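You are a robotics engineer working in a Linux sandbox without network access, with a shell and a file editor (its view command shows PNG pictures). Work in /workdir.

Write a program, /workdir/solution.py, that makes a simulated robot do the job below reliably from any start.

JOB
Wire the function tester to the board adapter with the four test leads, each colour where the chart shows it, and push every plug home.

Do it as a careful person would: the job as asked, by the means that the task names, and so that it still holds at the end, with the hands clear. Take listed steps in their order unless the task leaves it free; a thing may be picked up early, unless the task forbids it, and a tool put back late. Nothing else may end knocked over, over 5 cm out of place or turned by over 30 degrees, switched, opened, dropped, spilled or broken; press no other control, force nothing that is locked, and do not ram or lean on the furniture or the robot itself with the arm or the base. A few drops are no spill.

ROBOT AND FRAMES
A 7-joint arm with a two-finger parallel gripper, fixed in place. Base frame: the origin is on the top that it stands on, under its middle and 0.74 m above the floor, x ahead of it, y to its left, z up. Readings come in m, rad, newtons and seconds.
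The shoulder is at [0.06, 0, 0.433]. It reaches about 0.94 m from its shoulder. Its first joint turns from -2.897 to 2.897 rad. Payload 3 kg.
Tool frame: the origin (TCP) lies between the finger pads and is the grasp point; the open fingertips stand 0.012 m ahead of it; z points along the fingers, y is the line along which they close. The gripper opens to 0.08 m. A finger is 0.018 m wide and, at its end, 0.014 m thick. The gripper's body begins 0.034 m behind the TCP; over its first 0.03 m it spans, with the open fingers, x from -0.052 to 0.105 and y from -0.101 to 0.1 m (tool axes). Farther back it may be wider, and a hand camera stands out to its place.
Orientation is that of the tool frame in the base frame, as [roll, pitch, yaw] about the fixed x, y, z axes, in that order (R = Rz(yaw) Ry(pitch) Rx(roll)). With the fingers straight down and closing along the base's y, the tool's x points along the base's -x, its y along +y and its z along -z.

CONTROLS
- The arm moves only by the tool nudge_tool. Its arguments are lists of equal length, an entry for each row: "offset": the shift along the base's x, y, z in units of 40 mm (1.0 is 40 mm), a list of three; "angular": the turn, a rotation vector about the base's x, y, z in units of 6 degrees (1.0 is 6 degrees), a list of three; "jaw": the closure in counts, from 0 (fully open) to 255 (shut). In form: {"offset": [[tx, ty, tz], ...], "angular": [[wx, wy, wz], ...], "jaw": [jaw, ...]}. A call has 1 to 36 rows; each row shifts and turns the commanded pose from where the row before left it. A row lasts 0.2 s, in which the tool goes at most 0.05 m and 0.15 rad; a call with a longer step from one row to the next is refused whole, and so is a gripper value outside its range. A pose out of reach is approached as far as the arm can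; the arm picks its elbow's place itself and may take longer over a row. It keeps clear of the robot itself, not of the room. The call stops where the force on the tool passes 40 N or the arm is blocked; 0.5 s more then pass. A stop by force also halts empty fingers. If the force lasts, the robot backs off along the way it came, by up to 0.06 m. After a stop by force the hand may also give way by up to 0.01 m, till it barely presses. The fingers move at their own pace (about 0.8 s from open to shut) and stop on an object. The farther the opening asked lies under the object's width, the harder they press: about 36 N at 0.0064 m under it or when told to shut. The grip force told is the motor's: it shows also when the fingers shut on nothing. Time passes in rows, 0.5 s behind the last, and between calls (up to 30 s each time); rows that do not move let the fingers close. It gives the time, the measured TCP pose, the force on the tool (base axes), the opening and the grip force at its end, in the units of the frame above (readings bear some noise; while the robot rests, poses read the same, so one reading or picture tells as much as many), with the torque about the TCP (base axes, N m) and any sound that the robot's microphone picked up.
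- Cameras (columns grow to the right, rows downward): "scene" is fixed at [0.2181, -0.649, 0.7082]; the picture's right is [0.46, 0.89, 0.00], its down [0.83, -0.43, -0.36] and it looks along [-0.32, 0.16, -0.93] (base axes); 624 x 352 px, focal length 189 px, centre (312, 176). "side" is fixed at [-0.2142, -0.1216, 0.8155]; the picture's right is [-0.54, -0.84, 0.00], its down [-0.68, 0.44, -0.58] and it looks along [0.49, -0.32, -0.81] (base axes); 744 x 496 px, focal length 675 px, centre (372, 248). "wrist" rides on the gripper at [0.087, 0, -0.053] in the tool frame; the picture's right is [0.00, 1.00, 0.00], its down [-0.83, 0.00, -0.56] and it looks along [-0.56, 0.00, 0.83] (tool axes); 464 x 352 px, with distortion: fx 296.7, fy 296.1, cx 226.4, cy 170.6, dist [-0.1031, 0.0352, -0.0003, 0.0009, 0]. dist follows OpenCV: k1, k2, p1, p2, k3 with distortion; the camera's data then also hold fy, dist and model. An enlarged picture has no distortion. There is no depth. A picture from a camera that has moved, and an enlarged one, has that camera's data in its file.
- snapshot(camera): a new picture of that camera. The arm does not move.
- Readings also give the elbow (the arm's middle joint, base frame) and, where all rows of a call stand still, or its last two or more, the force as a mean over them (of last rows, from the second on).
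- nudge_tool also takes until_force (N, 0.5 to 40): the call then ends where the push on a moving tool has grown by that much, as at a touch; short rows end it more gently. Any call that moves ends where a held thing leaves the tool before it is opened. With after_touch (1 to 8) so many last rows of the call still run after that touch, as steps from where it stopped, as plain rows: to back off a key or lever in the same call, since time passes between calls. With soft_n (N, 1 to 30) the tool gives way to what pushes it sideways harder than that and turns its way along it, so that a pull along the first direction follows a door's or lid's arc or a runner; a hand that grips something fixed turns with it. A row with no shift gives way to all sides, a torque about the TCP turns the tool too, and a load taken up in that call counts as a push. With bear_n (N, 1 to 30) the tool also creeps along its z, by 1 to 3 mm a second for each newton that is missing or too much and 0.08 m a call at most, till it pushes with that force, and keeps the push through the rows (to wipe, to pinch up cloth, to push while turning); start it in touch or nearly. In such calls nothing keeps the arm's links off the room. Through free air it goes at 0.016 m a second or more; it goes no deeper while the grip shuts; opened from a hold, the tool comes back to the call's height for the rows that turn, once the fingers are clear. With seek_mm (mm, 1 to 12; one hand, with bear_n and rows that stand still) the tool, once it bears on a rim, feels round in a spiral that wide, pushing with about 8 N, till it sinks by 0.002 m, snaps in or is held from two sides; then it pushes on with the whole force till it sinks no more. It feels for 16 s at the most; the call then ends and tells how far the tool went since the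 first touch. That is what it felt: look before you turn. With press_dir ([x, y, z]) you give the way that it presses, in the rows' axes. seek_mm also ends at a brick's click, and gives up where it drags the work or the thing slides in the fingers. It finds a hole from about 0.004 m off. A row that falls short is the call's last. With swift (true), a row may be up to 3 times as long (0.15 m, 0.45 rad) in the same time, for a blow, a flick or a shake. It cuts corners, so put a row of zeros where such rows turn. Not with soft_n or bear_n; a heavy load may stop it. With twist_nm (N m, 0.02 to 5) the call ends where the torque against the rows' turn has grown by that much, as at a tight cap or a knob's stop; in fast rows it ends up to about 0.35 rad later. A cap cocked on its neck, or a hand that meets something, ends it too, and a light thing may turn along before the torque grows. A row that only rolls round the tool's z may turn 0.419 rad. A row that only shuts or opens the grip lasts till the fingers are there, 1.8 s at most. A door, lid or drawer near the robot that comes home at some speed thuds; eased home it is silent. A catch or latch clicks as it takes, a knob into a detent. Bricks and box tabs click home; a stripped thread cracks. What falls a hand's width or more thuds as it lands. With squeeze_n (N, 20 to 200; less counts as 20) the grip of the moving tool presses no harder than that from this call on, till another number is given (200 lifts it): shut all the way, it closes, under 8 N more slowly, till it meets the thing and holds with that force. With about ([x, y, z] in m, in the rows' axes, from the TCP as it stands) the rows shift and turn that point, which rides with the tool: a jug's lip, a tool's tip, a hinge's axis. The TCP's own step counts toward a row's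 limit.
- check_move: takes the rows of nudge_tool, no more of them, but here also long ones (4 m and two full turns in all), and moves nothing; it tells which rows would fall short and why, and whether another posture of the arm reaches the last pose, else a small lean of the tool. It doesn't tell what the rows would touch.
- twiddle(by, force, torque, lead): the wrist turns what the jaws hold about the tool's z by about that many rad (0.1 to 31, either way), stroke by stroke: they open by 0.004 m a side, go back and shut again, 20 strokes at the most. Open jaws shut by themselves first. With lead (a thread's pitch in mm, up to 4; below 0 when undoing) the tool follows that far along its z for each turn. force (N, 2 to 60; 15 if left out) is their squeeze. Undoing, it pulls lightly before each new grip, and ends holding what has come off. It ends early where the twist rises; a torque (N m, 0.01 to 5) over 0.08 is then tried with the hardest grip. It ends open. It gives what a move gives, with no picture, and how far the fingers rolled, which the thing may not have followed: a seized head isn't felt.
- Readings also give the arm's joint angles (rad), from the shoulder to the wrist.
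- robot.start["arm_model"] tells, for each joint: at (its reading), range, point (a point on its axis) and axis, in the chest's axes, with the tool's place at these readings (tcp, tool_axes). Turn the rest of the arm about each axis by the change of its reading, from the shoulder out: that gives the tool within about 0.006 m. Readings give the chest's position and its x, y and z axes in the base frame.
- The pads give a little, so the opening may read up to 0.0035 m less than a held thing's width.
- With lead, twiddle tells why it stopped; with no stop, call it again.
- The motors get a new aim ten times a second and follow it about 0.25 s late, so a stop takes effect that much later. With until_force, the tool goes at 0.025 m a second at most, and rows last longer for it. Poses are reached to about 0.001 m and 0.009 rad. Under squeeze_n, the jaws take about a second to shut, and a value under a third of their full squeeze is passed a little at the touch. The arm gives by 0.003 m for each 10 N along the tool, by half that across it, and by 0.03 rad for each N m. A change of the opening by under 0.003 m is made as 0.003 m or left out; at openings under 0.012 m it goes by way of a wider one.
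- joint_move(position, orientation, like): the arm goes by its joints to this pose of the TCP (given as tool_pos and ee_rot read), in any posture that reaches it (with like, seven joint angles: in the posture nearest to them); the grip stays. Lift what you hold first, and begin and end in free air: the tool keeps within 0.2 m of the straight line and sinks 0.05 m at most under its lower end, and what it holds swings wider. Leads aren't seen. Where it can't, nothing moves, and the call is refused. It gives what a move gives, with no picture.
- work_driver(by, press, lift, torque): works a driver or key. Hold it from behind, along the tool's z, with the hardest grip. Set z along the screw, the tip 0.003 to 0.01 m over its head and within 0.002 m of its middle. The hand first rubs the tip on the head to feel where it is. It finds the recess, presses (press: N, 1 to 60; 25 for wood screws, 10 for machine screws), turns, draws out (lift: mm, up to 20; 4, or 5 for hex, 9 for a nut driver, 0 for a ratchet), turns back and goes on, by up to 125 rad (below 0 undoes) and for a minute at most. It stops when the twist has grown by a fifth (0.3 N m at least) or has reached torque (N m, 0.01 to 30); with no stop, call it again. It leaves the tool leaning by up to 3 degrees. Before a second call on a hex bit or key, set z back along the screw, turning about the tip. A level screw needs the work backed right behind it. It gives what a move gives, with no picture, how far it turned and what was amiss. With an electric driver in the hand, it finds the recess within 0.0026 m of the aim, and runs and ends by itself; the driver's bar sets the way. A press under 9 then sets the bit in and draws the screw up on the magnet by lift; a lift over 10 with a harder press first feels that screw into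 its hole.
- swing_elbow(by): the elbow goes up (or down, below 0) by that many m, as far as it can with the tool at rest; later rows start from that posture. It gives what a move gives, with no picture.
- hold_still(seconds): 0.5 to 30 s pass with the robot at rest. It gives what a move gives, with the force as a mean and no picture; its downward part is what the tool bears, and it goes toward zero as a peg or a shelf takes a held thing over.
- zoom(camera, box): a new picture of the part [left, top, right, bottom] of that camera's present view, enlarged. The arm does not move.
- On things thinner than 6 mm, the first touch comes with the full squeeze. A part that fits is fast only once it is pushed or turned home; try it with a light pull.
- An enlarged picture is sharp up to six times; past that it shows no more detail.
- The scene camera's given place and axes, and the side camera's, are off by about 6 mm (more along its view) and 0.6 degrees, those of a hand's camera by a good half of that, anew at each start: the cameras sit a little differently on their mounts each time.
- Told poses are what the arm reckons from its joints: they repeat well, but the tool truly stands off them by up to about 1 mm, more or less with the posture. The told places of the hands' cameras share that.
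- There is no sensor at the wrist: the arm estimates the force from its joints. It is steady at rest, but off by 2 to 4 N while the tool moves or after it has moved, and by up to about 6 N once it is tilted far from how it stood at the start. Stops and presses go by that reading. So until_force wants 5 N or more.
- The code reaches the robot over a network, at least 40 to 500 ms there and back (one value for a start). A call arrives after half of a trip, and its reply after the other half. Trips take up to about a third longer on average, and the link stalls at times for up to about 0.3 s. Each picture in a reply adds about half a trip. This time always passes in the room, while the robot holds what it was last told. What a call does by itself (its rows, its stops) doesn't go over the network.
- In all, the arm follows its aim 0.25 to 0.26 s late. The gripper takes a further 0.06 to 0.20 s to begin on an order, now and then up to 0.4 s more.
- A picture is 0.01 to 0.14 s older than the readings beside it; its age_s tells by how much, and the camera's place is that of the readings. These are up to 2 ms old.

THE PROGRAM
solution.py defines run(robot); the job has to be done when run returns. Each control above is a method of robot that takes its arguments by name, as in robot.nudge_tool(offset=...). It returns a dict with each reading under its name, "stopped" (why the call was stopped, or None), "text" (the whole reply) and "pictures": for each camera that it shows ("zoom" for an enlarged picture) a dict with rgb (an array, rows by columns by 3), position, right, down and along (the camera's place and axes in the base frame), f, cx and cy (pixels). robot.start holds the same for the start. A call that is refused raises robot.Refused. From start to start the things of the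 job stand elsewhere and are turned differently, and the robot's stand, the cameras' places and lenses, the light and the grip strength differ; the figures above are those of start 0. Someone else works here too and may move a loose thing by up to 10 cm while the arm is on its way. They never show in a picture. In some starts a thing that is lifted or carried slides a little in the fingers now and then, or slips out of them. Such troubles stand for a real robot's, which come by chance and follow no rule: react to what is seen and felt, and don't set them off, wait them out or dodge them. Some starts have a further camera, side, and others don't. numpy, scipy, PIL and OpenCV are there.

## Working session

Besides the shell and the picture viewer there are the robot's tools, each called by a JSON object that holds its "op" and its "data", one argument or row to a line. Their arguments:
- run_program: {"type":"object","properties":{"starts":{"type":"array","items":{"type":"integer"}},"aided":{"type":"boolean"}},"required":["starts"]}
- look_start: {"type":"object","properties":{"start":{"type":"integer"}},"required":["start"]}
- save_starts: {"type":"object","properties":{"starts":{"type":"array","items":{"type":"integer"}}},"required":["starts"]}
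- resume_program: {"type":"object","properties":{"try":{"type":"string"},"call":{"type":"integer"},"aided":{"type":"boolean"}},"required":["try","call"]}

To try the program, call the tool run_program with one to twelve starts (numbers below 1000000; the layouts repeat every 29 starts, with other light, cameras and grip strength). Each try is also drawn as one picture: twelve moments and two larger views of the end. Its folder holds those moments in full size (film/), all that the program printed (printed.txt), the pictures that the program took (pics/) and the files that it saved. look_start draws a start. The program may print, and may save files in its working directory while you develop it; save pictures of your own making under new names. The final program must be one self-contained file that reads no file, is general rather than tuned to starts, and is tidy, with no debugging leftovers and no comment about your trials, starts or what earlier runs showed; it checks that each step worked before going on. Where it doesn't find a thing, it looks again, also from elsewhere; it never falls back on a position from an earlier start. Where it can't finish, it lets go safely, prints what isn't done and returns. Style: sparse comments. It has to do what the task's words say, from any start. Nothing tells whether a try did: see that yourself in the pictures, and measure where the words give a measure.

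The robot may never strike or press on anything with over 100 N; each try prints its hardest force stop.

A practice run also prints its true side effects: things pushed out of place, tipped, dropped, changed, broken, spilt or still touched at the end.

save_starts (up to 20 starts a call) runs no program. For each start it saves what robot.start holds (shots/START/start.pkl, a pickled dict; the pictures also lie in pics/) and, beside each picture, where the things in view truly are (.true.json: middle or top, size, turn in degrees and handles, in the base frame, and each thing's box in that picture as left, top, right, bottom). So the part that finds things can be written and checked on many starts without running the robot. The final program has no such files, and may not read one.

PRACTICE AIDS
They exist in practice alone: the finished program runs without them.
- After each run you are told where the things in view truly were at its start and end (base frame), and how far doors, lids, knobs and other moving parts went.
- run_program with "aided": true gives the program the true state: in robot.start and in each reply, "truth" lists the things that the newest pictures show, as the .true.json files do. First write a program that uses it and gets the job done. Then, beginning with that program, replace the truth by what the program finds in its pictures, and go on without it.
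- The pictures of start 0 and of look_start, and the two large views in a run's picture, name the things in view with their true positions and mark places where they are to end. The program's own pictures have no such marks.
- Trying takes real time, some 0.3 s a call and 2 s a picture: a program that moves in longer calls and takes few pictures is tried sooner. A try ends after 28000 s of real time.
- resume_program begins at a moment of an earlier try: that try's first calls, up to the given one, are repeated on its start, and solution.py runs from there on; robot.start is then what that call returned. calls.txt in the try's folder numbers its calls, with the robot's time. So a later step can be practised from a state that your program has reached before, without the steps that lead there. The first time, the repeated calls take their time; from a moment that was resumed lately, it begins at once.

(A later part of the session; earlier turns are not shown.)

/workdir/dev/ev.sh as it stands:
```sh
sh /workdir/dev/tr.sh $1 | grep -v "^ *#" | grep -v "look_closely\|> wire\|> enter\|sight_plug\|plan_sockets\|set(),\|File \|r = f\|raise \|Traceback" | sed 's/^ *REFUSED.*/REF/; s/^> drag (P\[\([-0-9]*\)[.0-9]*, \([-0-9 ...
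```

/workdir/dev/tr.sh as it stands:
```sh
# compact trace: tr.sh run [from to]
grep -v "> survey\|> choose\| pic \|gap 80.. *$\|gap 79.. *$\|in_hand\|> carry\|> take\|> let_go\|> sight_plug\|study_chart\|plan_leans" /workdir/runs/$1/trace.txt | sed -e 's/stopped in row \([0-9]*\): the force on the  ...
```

{"op": "run_program", "data": {
  "starts": [79,80,81,82,83,84,85,86,87,88,91,92]
}}

```text
start 79: the program ran to its end; ended at 670 s after 467 calls; force stops 0; side effects: none; picture: runs/024_start79/film.png
truly, at the start (base frame, m): red test lead middle [0.105, -0.433, 0.005]; red test plug middle [0.236, -0.36, 0.007], turned -84.0 degrees; red test plug middle [0.252, -0.476, 0.007], turned -85.0 degrees; black test lead middle [0.193, -0.414, 0.004]; black test plug middle [0.182, -0.265, 0.007], turned -16.0 degrees; black test plug middle [0.287, -0.297, 0.007], turned -18.0 degrees; yellow test lead middle [0.283, -0.665, 0.002]; yellow test plug middle [0.326, -0.521, 0.007], turned -38.0 degrees; yellow test plug middle [0.413, -0.588, 0.007], turned -38.0 degrees; blue test lead middle [0.161, -0.45, 0.005]; blue test plug middle [0.206, -0.307, 0.007], turned -41.0 degrees; blue test plug middle [0.294, -0.379, 0.007], turned -39.0 degrees
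truly, at the end (base frame, m): red test lead middle [0.288, -0.338, 0.029]; red test plug middle [0.442, -0.4, 0.036], turned -45.0 degrees; red test plug middle [0.223, -0.181, 0.036], turned -44.0 degrees; black test lead middle [0.307, -0.371, 0.029]; black test plug middle [0.251, -0.209, 0.036], turned -45.0 degrees; black test plug middle [0.498, -0.456, 0.036], turned -45.0 degrees; yellow test lead middle [0.297, -0.413, 0.022]; yellow test plug middle [0.413, -0.372, 0.036], turned -45.0 degrees; yellow test plug middle [0.307, -0.266, 0.036], turned -45.0 degrees; blue test lead middle [0.341, -0.463, 0.032]; blue test plug middle [0.526, -0.485, 0.036], turned -45.0 degrees; blue test plug middle [0.335, -0.294, 0.036], turned -167.0 degrees; wiring chart middle [0.534, -0.151, 0.133], turned -45.0 degrees
Done: all plugs are home.
END open set() time 670.2 calls 467 setbacks 1 drags 1

start 80: the program ran to its end; ended at 1345 s after 754 calls; force stops 0; side effects: none; picture: runs/024_start80/film.png
truly, at the start (base frame, m): red test lead middle [0.194, -0.42, 0.005]; red test plug middle [0.291, -0.31, 0.007], turned -66.0 degrees; red test plug middle [0.353, -0.417, 0.007], turned -70.0 degrees; black test lead middle [0.051, -0.288, 0.003]; black test plug middle [0.1, -0.146, 0.007], turned -41.0 degrees; black test plug middle [0.184, -0.217, 0.007], turned -41.0 degrees; yellow test lead middle [0.37, -0.653, 0.003]; yellow test plug middle [0.478, -0.548, 0.007], turned -67.0 degrees; yellow test plug middle [0.52, -0.649, 0.007], turned -67.0 degrees; blue test lead middle [0.197, -0.449, 0.003]; blue test plug middle [0.227, -0.302, 0.007], turned -32.0 degrees; blue test plug middle [0.318, -0.362, 0.007], turned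 -34.0 degrees
truly, at the end (base frame, m): red test lead middle [0.284, -0.377, 0.019]; red test plug middle [0.222, -0.181, 0.036], turned -45.0 degrees; red test plug middle [0.442, -0.4, 0.036], turned -45.0 degrees; black test lead middle [0.302, -0.41, 0.018]; black test plug middle [0.251, -0.209, 0.036], turned -45.0 degrees; black test plug middle [0.498, -0.456, 0.036], turned -45.0 degrees; yellow test lead middle [0.29, -0.41, 0.014]; yellow test plug middle [0.413, -0.372, 0.036], turned -45.0 degrees; yellow test plug middle [0.307, -0.266, 0.036], turned -45.0 degrees; blue test lead middle [0.352, -0.439, 0.02]; blue test plug middle [0.526, -0.485, 0.036], turned -45.0 degrees; blue test plug middle [0.335, -0.294, 0.036], turned -45.0 degrees; wiring chart middle [0.547, -0.16, 0.133], turned -45.0 degrees
Done: all plugs are home.
END open set() time 1344.0 calls 754 setbacks 1 drags 205

start 81: the program ran to its end; ended at 1197 s after 702 calls; force stops 0; side effects: none; picture: runs/024_start81/film.png
truly, at the start (base frame, m): red test lead middle [0.334, -0.265, 0.004]; red test plug middle [0.235, -0.379, 0.007], turned 118.0 degrees; red test plug middle [0.186, -0.283, 0.007], turned 116.0 degrees; black test lead middle [0.29, -0.663, 0.003]; black test plug middle [0.162, -0.741, 0.007], turned 100.0 degrees; black test plug middle [0.142, -0.633, 0.007], turned 100.0 degrees; yellow test lead middle [0.311, -0.199, 0.004]; yellow test plug middle [0.163, -0.215, 0.007], turned 78.0 degrees; yellow test plug middle [0.188, -0.11, 0.007], turned 76.0 degrees; blue test lead middle [0.284, -0.468, 0.003]; blue test plug middle [0.169, -0.564, 0.007], turned 108.0 degrees; blue test plug middle [0.134, -0.459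, 0.007], turned 108.0 degrees
truly, at the end (base frame, m): red test lead middle [0.152, -0.448, 0.021]; red test plug middle [0.07, -0.305, 0.036], turned 90.0 degrees; red test plug middle [0.07, -0.615, 0.036], turned 90.0 degrees; black test lead middle [0.171, -0.403, 0.021]; black test plug middle [0.071, -0.225, 0.036], turned 90.0 degrees; black test plug middle [0.07, -0.575, 0.036], turned 90.0 degrees; yellow test lead middle [0.205, -0.409, 0.013]; yellow test plug middle [0.07, -0.495, 0.036], turned 90.0 degrees; yellow test plug middle [0.07, -0.345, 0.036], turned 90.0 degrees; blue test lead middle [0.169, -0.313, 0.018]; blue test plug middle [0.07, -0.455, 0.036], turned 90.0 degrees; blue test plug middle [0.071, -0.185, 0.036], turned 90.0 degrees; wiring chart middle [-0.171, -0.4, 0.133], turned 90.0 degrees
Trying again: the cable was not reached.
Done: all plugs are home.
END open set() time 1197.0 calls 702 setbacks 2 drags 10

start 82: the program ran to its end; ended at 847 s after 564 calls; force stops 0; side effects: none; picture: runs/024_start82/film.png
truly, at the start (base frame, m): red test lead middle [0.203, -0.446, 0.004]; red test plug middle [0.281, -0.302, 0.007], turned -52.0 degrees; red test plug middle [0.333, -0.407, 0.007], turned -40.0 degrees; black test lead middle [0.087, -0.34, 0.003]; black test plug middle [0.054, -0.193, 0.007], turned -8.0 degrees; black test plug middle [0.163, -0.209, 0.007], turned -8.0 degrees; yellow test lead middle [0.237, -0.638, 0.002]; yellow test plug middle [0.312, -0.508, 0.007], turned -51.0 degrees; yellow test plug middle [0.381, -0.593, 0.007], turned -51.0 degrees; blue test lead middle [0.17, -0.469, 0.003]; blue test plug middle [0.183, -0.32, 0.007], turned -29.0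 degrees; blue test plug middle [0.275, -0.364, 0.007], turned -25.0 degrees; wiring chart middle [0.547, -0.16, 0.133], turned -45.0 degrees
truly, at the end (base frame, m): red test lead middle [0.257, -0.378, 0.014]; red test plug middle [0.222, -0.181, 0.036], turned -45.0 degrees; red test plug middle [0.442, -0.4, 0.036], turned -45.0 degrees; black test lead middle [0.292, -0.394, 0.018]; black test plug middle [0.251, -0.209, 0.036], turned -45.0 degrees; black test plug middle [0.498, -0.457, 0.036], turned -45.0 degrees; yellow test lead middle [0.273, -0.395, 0.018]; yellow test plug middle [0.413, -0.372, 0.036], turned -45.0 degrees; yellow test plug middle [0.307, -0.266, 0.036], turned -45.0 degrees; blue test lead middle [0.337, -0.469, 0.024]; blue test plug middle [0.527, -0.485, 0.036], turned -45.0 degrees; blue test plug middle [0.336, -0.294, 0.036], turned 135.0 degrees; wiring chart middle [0.547, -0.16, 0.133], turned -45.0 degrees
Trying again: the plug was not reached.
Done: all plugs are home.
END open set() time 846.5 calls 564 setbacks 2 drags 4

start 83: the program ran to its end; ended at 1795 s after 1146 calls; force stops 1, the hardest at 48 N; side effects: none; picture: runs/024_start83/film.png
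truly, at the start (base frame, m): red test lead middle [0.132, -0.484, 0.003]; red test plug middle [0.22, -0.367, 0.007], turned -59.0 degrees; red test plug middle [0.284, -0.457, 0.007], turned -60.0 degrees; black test lead middle [0.129, -0.369, 0.005]; black test plug middle [0.173, -0.243, 0.007], turned -26.0 degrees; black test plug middle [0.271, -0.292, 0.007], turned -29.0 degrees; yellow test lead middle [0.339, -0.654, 0.003]; yellow test plug middle [0.463, -0.57, 0.007], turned -77.0 degrees; yellow test plug middle [0.487, -0.677, 0.007], turned -77.0 degrees; blue test lead middle [0.181, -0.384, 0.003]; blue test plug middle [0.236, -0.244, 0.007], turned -43.0 degrees; blue test plug middle [0.317, -0.319, 0.007], turned -43.0 degrees
truly, at the end (base frame, m): red test lead middle [0.285, -0.304, 0.032]; red test plug middle [0.222, -0.181, 0.036], turned 132.0 degrees; red test plug middle [0.44, -0.402, 0.037], turned -153.0 degrees; black test lead middle [0.318, -0.359, 0.015]; black test plug middle [0.251, -0.209, 0.036], turned -35.0 degrees; black test plug middle [0.498, -0.456, 0.036], turned -45.0 degrees; yellow test lead middle [0.38, -0.393, 0.03]; yellow test plug middle [0.307, -0.266, 0.036], turned -44.0 degrees; yellow test plug middle [0.413, -0.372, 0.036], turned -45.0 degrees; blue test lead middle [0.333, -0.458, 0.013]; blue test plug middle [0.336, -0.294, 0.036], turned -45.0 degrees; blue test plug middle [0.527, -0.485, 0.036], turned -45.0 degrees; wiring chart middle [0.508, -0.123, 0.133], turned -45.0 degrees
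Trying again: the plug has slid too far in the fingers.
Trying again: the pin did not find the socket.
Trying again: the plug does not lie where it was seen.
Done: all plugs are home.
END open set() time 1794.4 calls 1146 setbacks 9 drags 303

start 84: the program ran to its end; ended at 801 s after 536 calls; force stops 0; side effects: none; picture: runs/024_start84/film.png
truly, at the start (base frame, m): red test lead middle [0.315, -0.428, 0.004]; red test plug middle [0.172, -0.476, 0.007], turned 91.0 degrees; red test plug middle [0.177, -0.367, 0.007], turned 86.0 degrees; black test lead middle [0.261, -0.712, 0.003]; black test plug middle [0.114, -0.745, 0.007], turned 81.0 degrees; black test plug middle [0.131, -0.636, 0.007], turned 81.0 degrees; yellow test lead middle [0.254, -0.294, 0.003]; yellow test plug middle [0.105, -0.282, 0.007], turned 64.0 degrees; yellow test plug middle [0.153, -0.183, 0.007], turned 64.0 degrees; blue test lead middle [0.266, -0.472, 0.003]; blue test plug middle [0.136, -0.547, 0.007], turned 99.0 degrees; blue test plug middle [0.12, -0.438, 0.007], turned 99.0 degrees; wiring chart middle [-0.161, -0.446, 0.133], turned 90.0 degrees
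truly, at the end (base frame, m): red test lead middle [0.188, -0.46, 0.019]; red test plug middle [0.071, -0.615, 0.036], turned 90.0 degrees; red test plug middle [0.071, -0.305, 0.036], turned 90.0 degrees; black test lead middle [0.171, -0.397, 0.019]; black test plug middle [0.071, -0.225, 0.036], turned 90.0 degrees; black test plug middle [0.071, -0.575, 0.036], turned 90.0 degrees; yellow test lead middle [0.204, -0.407, 0.015]; yellow test plug middle [0.071, -0.495, 0.036], turned 90.0 degrees; yellow test plug middle [0.071, -0.345, 0.036], turned 90.0 degrees; blue test lead middle [0.186, -0.345, 0.013]; blue test plug middle [0.071, -0.455, 0.036], turned 90.0 degrees; blue test plug middle [0.071, -0.185, 0.036], turned 89.0 degrees; wiring chart middle [-0.161, -0.446, 0.133], turned 90.0 degrees
Done: all plugs are home.
END open set() time 801.3 calls 536 setbacks 1 drags 4

start 85: the program ran to its end; ended at 740 s after 488 calls; force stops 0; side effects: none; picture: runs/024_start85/film.png
truly, at the start (base frame, m): red test lead middle [0.358, -0.495, 0.004]; red test plug middle [0.214, -0.479, 0.007], turned 57.0 degrees; red test plug middle [0.251, -0.389, 0.009], turned 68.0 degrees; black test lead middle [0.234, -0.708, 0.003]; black test plug middle [0.084, -0.699, 0.007], turned 65.0 degrees; black test plug middle [0.13, -0.599, 0.007], turned 65.0 degrees; yellow test lead middle [0.342, -0.182, 0.003]; yellow test plug middle [0.268, -0.312, 0.007], turned 129.0 degrees; yellow test plug middle [0.199, -0.226, 0.007], turned 129.0 degrees; blue test lead middle [0.264, -0.46, 0.003]; blue test plug middle [0.115, -0.496, 0.007], turned 82.0 degrees; blue test plug middle [0.136, -0.388, 0.007], turned 85.0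 degrees
truly, at the end (base frame, m): red test lead middle [0.176, -0.463, 0.018]; red test plug middle [0.07, -0.305, 0.036], turned -90.0 degrees; red test plug middle [0.07, -0.615, 0.036], turned 90.0 degrees; black test lead middle [0.171, -0.401, 0.023]; black test plug middle [0.071, -0.225, 0.036], turned 90.0 degrees; black test plug middle [0.07, -0.575, 0.036], turned 90.0 degrees; yellow test lead middle [0.205, -0.407, 0.013]; yellow test plug middle [0.07, -0.495, 0.036], turned 90.0 degrees; yellow test plug middle [0.07, -0.345, 0.036], turned 90.0 degrees; blue test lead middle [0.195, -0.321, 0.016]; blue test plug middle [0.07, -0.455, 0.036], turned 90.0 degrees; blue test plug middle [0.071, -0.185, 0.036], turned 90.0 degrees; wiring chart middle [-0.165, -0.411, 0.133], turned 90.0 degrees
Done: all plugs are home.
END open set() time 739.5 calls 488 setbacks 1 drags 1

start 86: the program ran to its end; ended at 997 s after 603 calls; force stops 0; side effects: none; picture: runs/024_start86/film.png
truly, at the start (base frame, m): red test lead middle [0.199, -0.503, 0.003]; red test plug middle [0.246, -0.358, 0.007], turned -44.0 degrees; red test plug middle [0.332, -0.434, 0.007], turned -42.0 degrees; black test lead middle [0.093, -0.325, 0.003]; black test plug middle [0.097, -0.175, 0.007], turned -23.0 degrees; black test plug middle [0.197, -0.217, 0.007], turned -27.0 degrees; yellow test lead middle [0.253, -0.677, 0.0]; yellow test plug middle [0.324, -0.544, 0.007], turned -49.0 degrees; yellow test plug middle [0.395, -0.628, 0.007], turned -49.0 degrees; blue test lead middle [0.194, -0.434, 0.004]; blue test plug middle [0.261, -0.276, 0.007], turned -33.0 degrees; blue test plug middle [0.304, -0.379, 0.007], turned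 -34.0 degrees
truly, at the end (base frame, m): red test lead middle [0.261, -0.378, 0.015]; red test plug middle [0.222, -0.181, 0.036], turned -45.0 degrees; red test plug middle [0.441, -0.4, 0.036], turned -45.0 degrees; black test lead middle [0.298, -0.402, 0.022]; black test plug middle [0.498, -0.456, 0.036], turned -46.0 degrees; black test plug middle [0.251, -0.209, 0.036], turned -45.0 degrees; yellow test lead middle [0.291, -0.433, 0.016]; yellow test plug middle [0.307, -0.266, 0.036], turned -45.0 degrees; yellow test plug middle [0.413, -0.372, 0.036], turned -45.0 degrees; blue test lead middle [0.337, -0.468, 0.015]; blue test plug middle [0.335, -0.294, 0.036], turned -45.0 degrees; blue test plug middle [0.526, -0.485, 0.036], turned -45.0 degrees; wiring chart middle [0.547, -0.16, 0.133], turned -45.0 degrees
Trying again: no way was found for the plug.
Done: all plugs are home.
END open set() time 996.1 calls 603 setbacks 3 drags 4

start 87: the program ran to its end; ended at 876 s after 559 calls; force stops 0; side effects: none; picture: runs/024_start87/film.png
truly, at the start (base frame, m): red test lead middle [0.2, -0.493, 0.003]; red test plug middle [0.264, -0.357, 0.007], turned -46.0 degrees; red test plug middle [0.34, -0.437, 0.007], turned -46.0 degrees; black test lead middle [0.054, -0.325, 0.003]; black test plug middle [0.099, -0.183, 0.007], turned -40.0 degrees; black test plug middle [0.186, -0.251, 0.007], turned -40.0 degrees; yellow test lead middle [0.401, -0.623, 0.003]; yellow test plug middle [0.478, -0.495, 0.007], turned -53.0 degrees; yellow test plug middle [0.545, -0.582, 0.007], turned -53.0 degrees; blue test lead middle [0.094, -0.366, 0.004]; blue test plug middle [0.149, -0.232, 0.007], turned -42.0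 degrees; blue test plug middle [0.234, -0.303, 0.007], turned -40.0 degrees; wiring chart middle [0.526, -0.148, 0.133], turned -43.0 degrees
truly, at the end (base frame, m): red test lead middle [0.255, -0.377, 0.015]; red test plug middle [0.222, -0.181, 0.036], turned -45.0 degrees; red test plug middle [0.441, -0.4, 0.036], turned -45.0 degrees; black test lead middle [0.299, -0.408, 0.02]; black test plug middle [0.251, -0.209, 0.036], turned -45.0 degrees; black test plug middle [0.498, -0.456, 0.036], turned -45.0 degrees; yellow test lead middle [0.288, -0.408, 0.019]; yellow test plug middle [0.413, -0.371, 0.036], turned -45.0 degrees; yellow test plug middle [0.307, -0.265, 0.036], turned -45.0 degrees; blue test lead middle [0.339, -0.473, 0.015]; blue test plug middle [0.335, -0.294, 0.036], turned -45.0 degrees; blue test plug middle [0.526, -0.485, 0.036], turned -45.0 degrees; wiring chart middle [0.526, -0.148, 0.133], turned -43.0 degrees
Done: all plugs are home.
END open set() time 876.0 calls 559 setbacks 1 drags 5

start 88: the program ran to its end; ended at 815 s after 565 calls; force stops 0; side effects: none; picture: runs/024_start88/film.png
truly, at the start (base frame, m): red test lead middle [0.179, -0.523, 0.003]; red test plug middle [0.217, -0.378, 0.007], turned -36.0 degrees; red test plug middle [0.306, -0.443, 0.007], turned -36.0 degrees; black test lead middle [0.034, -0.241, 0.003]; black test plug middle [0.153, -0.148, 0.007], turned -73.0 degrees; black test plug middle [0.184, -0.253, 0.007], turned -73.0 degrees; yellow test lead middle [0.36, -0.615, 0.003]; yellow test plug middle [0.493, -0.547, 0.007], turned -84.0 degrees; yellow test plug middle [0.504, -0.656, 0.007], turned -84.0 degrees; blue test lead middle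 [0.095, -0.38, 0.003]; blue test plug middle [0.138, -0.236, 0.007], turned -38.0 degrees; blue test plug middle [0.224, -0.303, 0.007], turned -38.0 degrees; wiring chart middle [0.581, -0.216, 0.133], turned -45.0 degrees
truly, at the end (base frame, m): red test lead middle [0.27, -0.351, 0.025]; red test plug middle [0.441, -0.4, 0.036], turned -45.0 degrees; red test plug middle [0.222, -0.181, 0.036], turned -45.0 degrees; black test lead middle [0.299, -0.405, 0.025]; black test plug middle [0.498, -0.456, 0.036], turned -45.0 degrees; black test plug middle [0.251, -0.209, 0.036], turned 135.0 degrees; yellow test lead middle [0.269, -0.42, 0.015]; yellow test plug middle [0.307, -0.265, 0.036], turned -45.0 degrees; yellow test plug middle [0.413, -0.372, 0.036], turned -45.0 degrees; blue test lead middle [0.365, -0.45, 0.021]; blue test plug middle [0.526, -0.485, 0.036], turned -45.0 degrees; blue test plug middle [0.335, -0.294, 0.036], turned -45.0 degrees; wiring chart middle [0.581, -0.216, 0.133], turned -45.0 degrees
Done: all plugs are home.
END open set() time 814.7 calls 565 setbacks 1 drags 5

start 91: the program ran to its end; ended at 642 s after 463 calls; force stops 0; side effects: none; picture: runs/024_start91/film.png
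truly, at the start (base frame, m): red test lead middle [0.213, -0.578, 0.003]; red test plug middle [0.2, -0.423, 0.007], turned -12.0 degrees; red test plug middle [0.298, -0.463, 0.007], turned -16.0 degrees; black test lead middle [0.023, -0.329, 0.003]; black test plug middle [0.08, -0.19, 0.007], turned -44.0 degrees; black test plug middle [0.16, -0.266, 0.007], turned -44.0 degrees; yellow test lead middle [0.276, -0.658, 0.004]; yellow test plug middle [0.343, -0.523, 0.007], turned -46.0 degrees; yellow test plug middle [0.409, -0.598, 0.007], turned -45.0 degrees; blue test lead middle [0.232, -0.428, 0.003]; blue test plug middle [0.275, -0.284, 0.007], turned -38.0 degrees; blue test plug middle [0.362, -0.352, 0.007], turned -38.0 degrees
truly, at the end (base frame, m): red test lead middle [0.259, -0.375, 0.024]; red test plug middle [0.442, -0.4, 0.036], turned -45.0 degrees; red test plug middle [0.222, -0.181, 0.036], turned -45.0 degrees; black test lead middle [0.303, -0.411, 0.02]; black test plug middle [0.251, -0.209, 0.036], turned -45.0 degrees; black test plug middle [0.498, -0.456, 0.036], turned -45.0 degrees; yellow test lead middle [0.288, -0.415, 0.017]; yellow test plug middle [0.413, -0.372, 0.036], turned -45.0 degrees; yellow test plug middle [0.307, -0.266, 0.036], turned -45.0 degrees; blue test lead middle [0.33, -0.445, 0.017]; blue test plug middle [0.336, -0.294, 0.036], turned -45.0 degrees; blue test plug middle [0.526, -0.485, 0.036], turned -45.0 degrees; wiring chart middle [0.544, -0.17, 0.133], turned -44.0 degrees
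Done: all plugs are home.
END open set() time 641.7 calls 463 setbacks 1 drags 1

start 92: the program ran to its end; ended at 834 s after 591 calls; force stops 0; side effects: none; picture: runs/024_start92/film.png
truly, at the start (base frame, m): red test lead middle [0.124, -0.488, 0.003]; red test plug middle [0.228, -0.379, 0.007], turned -65.0 degrees; red test plug middle [0.274, -0.479, 0.007], turned -65.0 degrees; black test lead middle [0.057, -0.334, 0.003]; black test plug middle [0.079, -0.185, 0.007], turned -30.0 degrees; black test plug middle [0.175, -0.24, 0.007], turned -30.0 degrees; yellow test lead middle [0.251, -0.572, 0.003]; yellow test plug middle [0.37, -0.466, 0.007], turned -83.0 degrees; yellow test plug middle [0.384, -0.575, 0.007], turned -83.0 degrees; blue test lead middle [0.183, -0.394, 0.003]; blue test plug middle [0.224, -0.249, 0.007], turned -37.0 degrees; blue test plug middle [0.312, -0.316, 0.007], turned -37.0 degrees
truly, at the end (base frame, m): red test lead middle [0.252, -0.375, 0.016]; red test plug middle [0.222, -0.181, 0.036], turned -45.0 degrees; red test plug middle [0.441, -0.4, 0.036], turned -46.0 degrees; black test lead middle [0.3, -0.408, 0.018]; black test plug middle [0.251, -0.209, 0.036], turned -45.0 degrees; black test plug middle [0.498, -0.456, 0.036], turned -46.0 degrees; yellow test lead middle [0.296, -0.431, 0.013]; yellow test plug middle [0.307, -0.265, 0.036], turned -45.0 degrees; yellow test plug middle [0.413, -0.372, 0.036], turned -45.0 degrees; blue test lead middle [0.338, -0.468, 0.014]; blue test plug middle [0.335, -0.294, 0.036], turned -45.0 degrees; blue test plug middle [0.526, -0.485, 0.036], turned -45.0 degrees; wiring chart middle [0.506, -0.137, 0.133], turned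 -46.0 degrees
Done: all plugs are home.
END open set() time 833.5 calls 591 setbacks 1 drags 103
```

```bash
cd /workdir/dev; sh ev.sh 024_start83 | sed 's/depths.*//' | paste -sd'|'; sh tr.sh 024_start83 | tail -120
```

```text
| 1 drag 225,-491 by 0.029,0.069 0 CLEARING red | 2 con8 287,-266 0 | 3 con6 337,-378 0 | 4 drag 179,-313 by -0.129,-0.054 0 CLEARING blue | 5 con0 246,-337 -0.2 | 6 con1 27,-331 0 | 7 drag 400,-696 by -0.071,0.071 0 CLEARING yellow | 8 con9 339,-296 0 | 9 con3 492,-564 0 | 10 con5 446,-632 0 | 11 con4 100,-246 0 h20.3 0.024,0,0.04,0 ! the plug has slid too far in the fingers | 12 UNPLUG6 174,-495 | 13 con4 99,-241 0 h20.3 0.024,0,0.04,0 ! the plug has slid too far in the fingers | 14 UNPLUG1 90,-431 | 15 con4 147,-272 0.2 h20.3 0.024,0,0,3 | 16 con1 77,-421 0 h20.3 0.024,0,0.04,0 ! the pin did not find the socket | 17 con6 176,-476 0 h20.3 0.024,0,0.04,0 | 18 con1 196,-324 0 h20.3 0.024,0,-0.03,0 ! the plug has slid too far in the fingers | 19 con1 202,-323 0 h20.3 0.024,0,-0.03,0 ! the plug has slid too far in the fingers | 20 con1 210,-316 0 h22.6 0.018,0,0,2.5 ! the plug has slid too far in the fingers | 21 con1 210,-309 0 h22.6 0.018,0,0,2.5 ! the plug does not lie where it was seen | 22 UNPLUG0 107,-420 | 23 con1 196,-370 0 | 24 con0 5,-453 0 h22.6 0.024,0,0,0 ! the pin did not find the socket | 25 con0 74,-452 0 REF 
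 #977 t1533 [ 42.8 -449.6 20. ] F [0. 0.1 0.9] gap 20.0 
 #978 t1535 [ 65. -448. 90.5] F [-0.7 -1.6 -0.8] gap 20.0 
 MAP 25 
> look_closely 
 < look_closely P[74.6, -452.1]
> connect (0,(P[74.6, -452.1],0,P[-32.5, 0.0, 20.3],0.024,0,0,0),[-2.494, 0.702, 0.682, 2.456, -2.121, 0.349, 1.677])
 #992 t1557 [ 111.5 -379.9 160.1] F [-0.6 -0.6 -0.7] gap 24.6 
 < sight_plug (P[76.5, -453.6],0.9439)
 #997 t1564 [ 74. -416.4 41.1] F [-0.4 0. 0.8] gap 24.6 
 #998 t1566 {'uf': 8} [ 74.4 -416.2 15.7] F [-0.3 -1. 0.6] gap 24.6 
 #999 t1568 [ 74.5 -416.2 15.7] F [-0.3 -1.1 0.7] gap 17.0 
 #1000 t1569 {'uf': 12} [ 74.4 -416.7 24.1] F [-1.5 -0.7 -0.3] gap 17.0 
 #1001 t1572 {'uf': 12} [ 74.6 -416.3 81.4] F [-1.4 0.1 -1.5] gap 17.0 
 < sight_plug (P[177.3, -227.3, 64.5],0.939)
 > enter 
 #1014 t1588 {'uf': 10} [ 198.7 -208.4 45.9] F [ 0.3 -0.4 1.3] gap 17.0 
 #1015 t1589 {'uf': 8} [ 205.6 -201.3 45.7] F [ 0.2 -0.7 1.6] gap 17.0 
 #1016 t1592 {'uf': 7} [ 210.3 -196.8 45.5] F [-0.1 -1.6 1.6] gap 17.0 STOP10 
 #1017 t1593 [ 208.2 -198.7 45.3] F [ 2. -0.4 1.5] gap 17.0 
 #1018 t1600 {'seek_mm': 5} [ 219.7 -186.1 42.8] F [-1.6 -1.8 0.3] gap 17.0 stopped in row 5: it sank and bears again, or is held from two sides; ['the tool went since the first touch: [0.0091, 0.0108, -0.0035]
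 #1019 t1602 [ 219.7 -186.1 42.9] F [ 0.1 -0.6 0.5] gap 23.0 
 #1020 t1603 [ 220.1 -213. 103.7] F [ 1.1 -0.8 -3.5] gap 23.0 
> review 
 #1021 t1605 [ 221.1 -214.2 101.9] F [ 4.8 -5.3 -11. ] gap 78.4 
 #1022 t1606 joint [ 243.6 -220. 124.7] F [ -2.3 -4.5 -11.4] gap 79.1 the force on the tool passed its limit at 48 N (the readings are from 
 REFUSED joint_move it found no way there; nothing moved [-2.41 0.452 1.466 2.82 -1.159 0.726 -0.674] [-2.477 0.432 1.686 2.826 -1.226 0.854 -0.496]
 depths {3: 12.9, 4: 12.9, 1: 14.4, 0: 12.1} set()
> review 
 depths {8: 14.7, 9: 13.0, 5: 13.7, 6: 10.6} set()
> press (0)
 #1037 t1622 [ 482.3 -415.5 204.2] F [-1.9 -1.8 -2.1] gap 20.2 
 #1041 t1627 [ 223. -195. 69.5] F [-0.4 1.5 2. ] gap 20.2 
 #1042 t1629 {'uf': 8} [ 217.4 -189.9 45.8] F [ 0.7 -0.5 1.1] gap 20.2 
 #1043 t1630 [ 217.3 -189.9 46. ] F [ 0.5 -0.1 2.7] gap 12.2 
 #1044 t1633 {'uf': 18.0} [ 218.5 -188.5 46.2] F [0.9 1. 1.7] gap 12.2 STOP9 
 #1045 t1634 [ 218.7 -188.6 45.9] F [0.6 0.8 2.4] gap 20.0 
 #1046 t1636 [ 218.1 -215. 103.3] F [-0.4 0.1 0.9] gap 20.0 
> press (1)
 #1047 t1637 [ 218.2 -215. 103.5] F [-0.4 0. 0.9] gap 20.0 
 #1050 t1640 [ 245.7 -214.2 70.1] F [0.7 0.4 1.9] gap 20.0 
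 #1051 t1642 {'uf': 8} [ 245.9 -214. 45.3] F [-0.9 -0.5 2.3] gap 20.0 
 #1052 t1643 [ 245.8 -214. 45.4] F [-1.2 -0.4 2.3] gap 12.0 
 #1053 t1646 {'uf': 16.8} [ 245.8 -213.7 45.7] F [-0.4 -1.7 2.4] gap 12.0 STOP9 
 #1054 t1647 [ 246.1 -213.6 45.5] F [-0.5 -0.6 1.5] gap 20.0 
 #1055 t1648 [ 233.1 -227.3 107.2] F [ 1. -0.3 0.2] gap 20.0 
> press (3)
 #1056 t1649 [ 233.1 -227.4 107. ] F [ 0.9 -0.3 0.3] gap 20.0 
 #1059 t1652 [ 301.3 -271.3 70.9] F [-0.1 -1. 1. ] gap 20.0 
 #1060 t1654 {'uf': 8} [ 301.1 -271.4 45.5] F [-0.1 -0.6 1.2] gap 20.0 
 #1061 t1655 [ 301.2 -271.5 45.4] F [-0.4 -1. 1.3] gap 12.2 
 #1062 t1658 {'uf': 17.0} [ 301.3 -271.3 45.8] F [ 0.2 -0.6 2.3] gap 12.2 STOP9 
 #1063 t1659 [ 301.5 -271.5 45.4] F [ 0.5 -0.4 1.9] gap 20.0 
 #1064 t1660 [ 287.4 -284.9 106.9] F [ 1.9 -0.7 -0.1] gap 20.0 
> press (4)
 #1065 t1661 [ 287.5 -284.9 106.6] F [ 1.9 -0.8 -0.1] gap 20.0 
 #1068 t1664 [ 329.8 -299.5 70.9] F [-0.1 -0.7 1.7] gap 20.0 
 #1069 t1666 {'uf': 8} [ 329.3 -299.6 45. ] F [ 1.3 -1.8 1.4] gap 20.0 
 #1070 t1667 [ 329.4 -299.8 45.2] F [ 1.7 -2.1 1.6] gap 12.2 
 #1071 t1669 {'uf': 17.7} [ 329.3 -299.6 45.6] F [ 0.6 -1.9 1.7] gap 12.2 STOP10 
 #1072 t1670 [ 329.3 -299.6 45.5] F [-0.5 -1. 0.7] gap 20.0 
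 #1073 t1672 [ 316.9 -313.3 107.4] F [-0.2 -1.6 -0.5] gap 20.0 
> review 
 depths {3: 13.0, 4: 13.0, 1: 14.2, 0: 5.7} set()
> press (0)
 #1078 t1680 [ 291.6 -224.6 203.9] F [-2. -0.5 -0.2] gap 20.0 
 #1081 t1685 [ 218.5 -199.2 69.2] F [ 1.5 -0.2 2. ] gap 20.0 
 #1082 t1687 {'uf': 8} [ 213.3 -194.7 45.7] F [ 0.5 -0.9 0.7] gap 20.0 
 #1083 t1688 [ 213.1 -194.4 45.8] F [-0.8 -2.8 1.3] gap 12.2 
 #1084 t1691 {'uf': 20.4} [ 213.3 -194.2 46. ] F [ 0.9 -1.8 0.8] gap 12.2 STOP9 
 #1085 t1694 {'uf': 31.3} [ 213.3 -194.2 46.1] F [-1. -2.1 1.2] gap 12.2 STOP12 
 #1086 t1695 [ 213.4 -194.3 46.2] F [ 1.2 -1.8 2.2] gap 20.2 
 #1087 t1696 [ 212.7 -220. 104.3] F [-1. 0.8 0.5] gap 20.2 
> review 
 depths {3: 13.2, 4: 13.3, 1: 13.8, 0: 6.2} set()
> press (0)
 #1092 t1704 [ 291.2 -224.8 203.8] F [-0.5 -1.3 0. ] gap 19.8 
 #1095 t1709 [ 219.2 -199.1 69.3] F [ 0.1 -0.3 0.9] gap 19.8 
 #1096 t1711 {'uf': 8} [ 213.4 -193.6 45.7] F [ 0.6 -1.1 1.9] gap 20.0 
 #1097 t1712 [ 213.9 -194.2 45.7] F [ 1.2 -1. 1.3] gap 12.2 
 #1098 t1715 {'uf': 23.0} [ 214.1 -193.4 46.3] F [-0.4 -0.9 1.8] gap 12.2 STOP10 
 #1099 t1718 {'uf': 31.0} [ 214.2 -193.5 46.4] F [ 1.1 -1.7 2.9] gap 12.2 STOP12 
 #1100 t1720 [ 214.4 -193.4 46.1] F [ 1.1 -2.8 1.6] gap 20.2 
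 #1101 t1721 [ 213.4 -219.1 103.8] F [ 2. -1.3 1.2] gap 20.0 
> review 
 depths {3: 13.5, 4: 13.5, 1: 14.1, 0: 14.2} set()
> press (5)
 #1106 t1729 [ 291.5 -224.9 203.9] F [-2.3 0.3 -0.3] gap 20.2 
 #1109 t1734 [ 407.4 -377.3 70.4] F [-0.8 -0.4 1.1] gap 20.2 
 #1110 t1736 {'uf': 8} [ 408.4 -377.8 46.5] F [-1.1 -2.6 2.9] gap 20.5 
 #1111 t1742 [ 408.7 -377.8 46. ] F [ 0.5 -2.5 2.5] gap 13.6 
 #1112 t1744 {'uf': 16.5} [ 408.8 -377.9 46.2] F [ 0.1 -4.1 0.7] gap 13.6 STOP10 
 #1113 t1746 [ 407.6 -377.1 46.2] F [-0.1 -2.1 0.7] gap 20.7 
 #1114 t1748 [ 393.7 -389. 106.4] F [ 0.5 -1.6 0.7] gap 20.5 
> press (6)
 #1115 t1748 [ 393.9 -389.3 106.4] F [ 0.6 -1.7 0.8] gap 20.5 
 #1118 t1751 [ 433.4 -407. 70.5] F [ 0.2 -0.1 1.7] gap 20.5 
 #1119 t1753 {'uf': 8} [ 434.5 -407.6 45.2] F [0.6 0.5 2.3] gap 20.5 
 #1120 t1754 [ 434.3 -407.5 45.3] F [0. 0.5 2. ] gap 12.2 
 #1121 t1758 {'uf': 23.0} [ 434.7 -406.8 45.7] F [-2. -1.5 1.1] gap 12.2 STOP15 
 #1122 t1762 {'uf': 29.5} [ 434.8 -406.7 45.9] F [-2.5 -4. 1.1] gap 12.2 STOP19 
 #1123 t1763 [ 435.6 -405.4 45.7] F [-0.1 -0.4 0.5] gap 20.2 
 #1124 t1765 [ 423. -418.3 106.3] F [ 0.7 -0.9 -0.1] gap 20.2 
> press (8)
 #1125 t1766 [ 423. -418.1 106. ] F [ 0.7 -0.8 -0.2] gap 20.2 
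 #1128 t1768 [ 493.1 -461. 71.1] F [ 0.4 -1.6 2.4] gap 20.2 
 #1129 t1770 {'uf': 8} [ 493.2 -461.3 45.9] F [-0.3 -0.3 0.4] gap 20.2 
 #1130 t1772 [ 493. -461.3 46. ] F [-0.8 0.1 0.7] gap 12.0 
 #1131 t1774 {'uf': 17.5} [ 493.2 -461.1 46.3] F [-1. -1.4 0.9] gap 12.0 STOP12 
 #1132 t1776 [ 493.2 -461.3 46. ] F [ 0.1 -0.4 1. ] gap 20.0 
 #1133 t1777 [ 479.8 -474.7 106.5] F [-1. -1.6 0.7] gap 20.0 
> press (9)
 #1134 t1778 [ 480.2 -474.7 106.5] F [-1. -1.6 0.8] gap 20.0 
 #1137 t1781 [ 521.2 -490.2 71.3] F [-0.1 -0.6 0.8] gap 20.0 
 #1138 t1783 {'uf': 8} [ 520.9 -490.1 45.2] F [ 0.2 -0.7 0.7] gap 20.0 
 #1139 t1784 [ 520.8 -490.4 45.2] F [ 0.5 -1. 0.7] gap 12.2 
 #1140 t1787 {'uf': 17.6} [ 521. -489.9 45.5] F [-0.1 -1.7 0.4] gap 12.2 STOP13 
 #1141 t1788 [ 521. -490. 45.5] F [-0.6 0.4 1.4] gap 20.0 
 #1142 t1790 [ 508.1 -503.4 106.3] F [-0.3 -0.8 1. ] gap 20.0 
> review 
 depths {8: 14.6, 9: 12.9, 5: 13.7, 6: 11.2} set()
```

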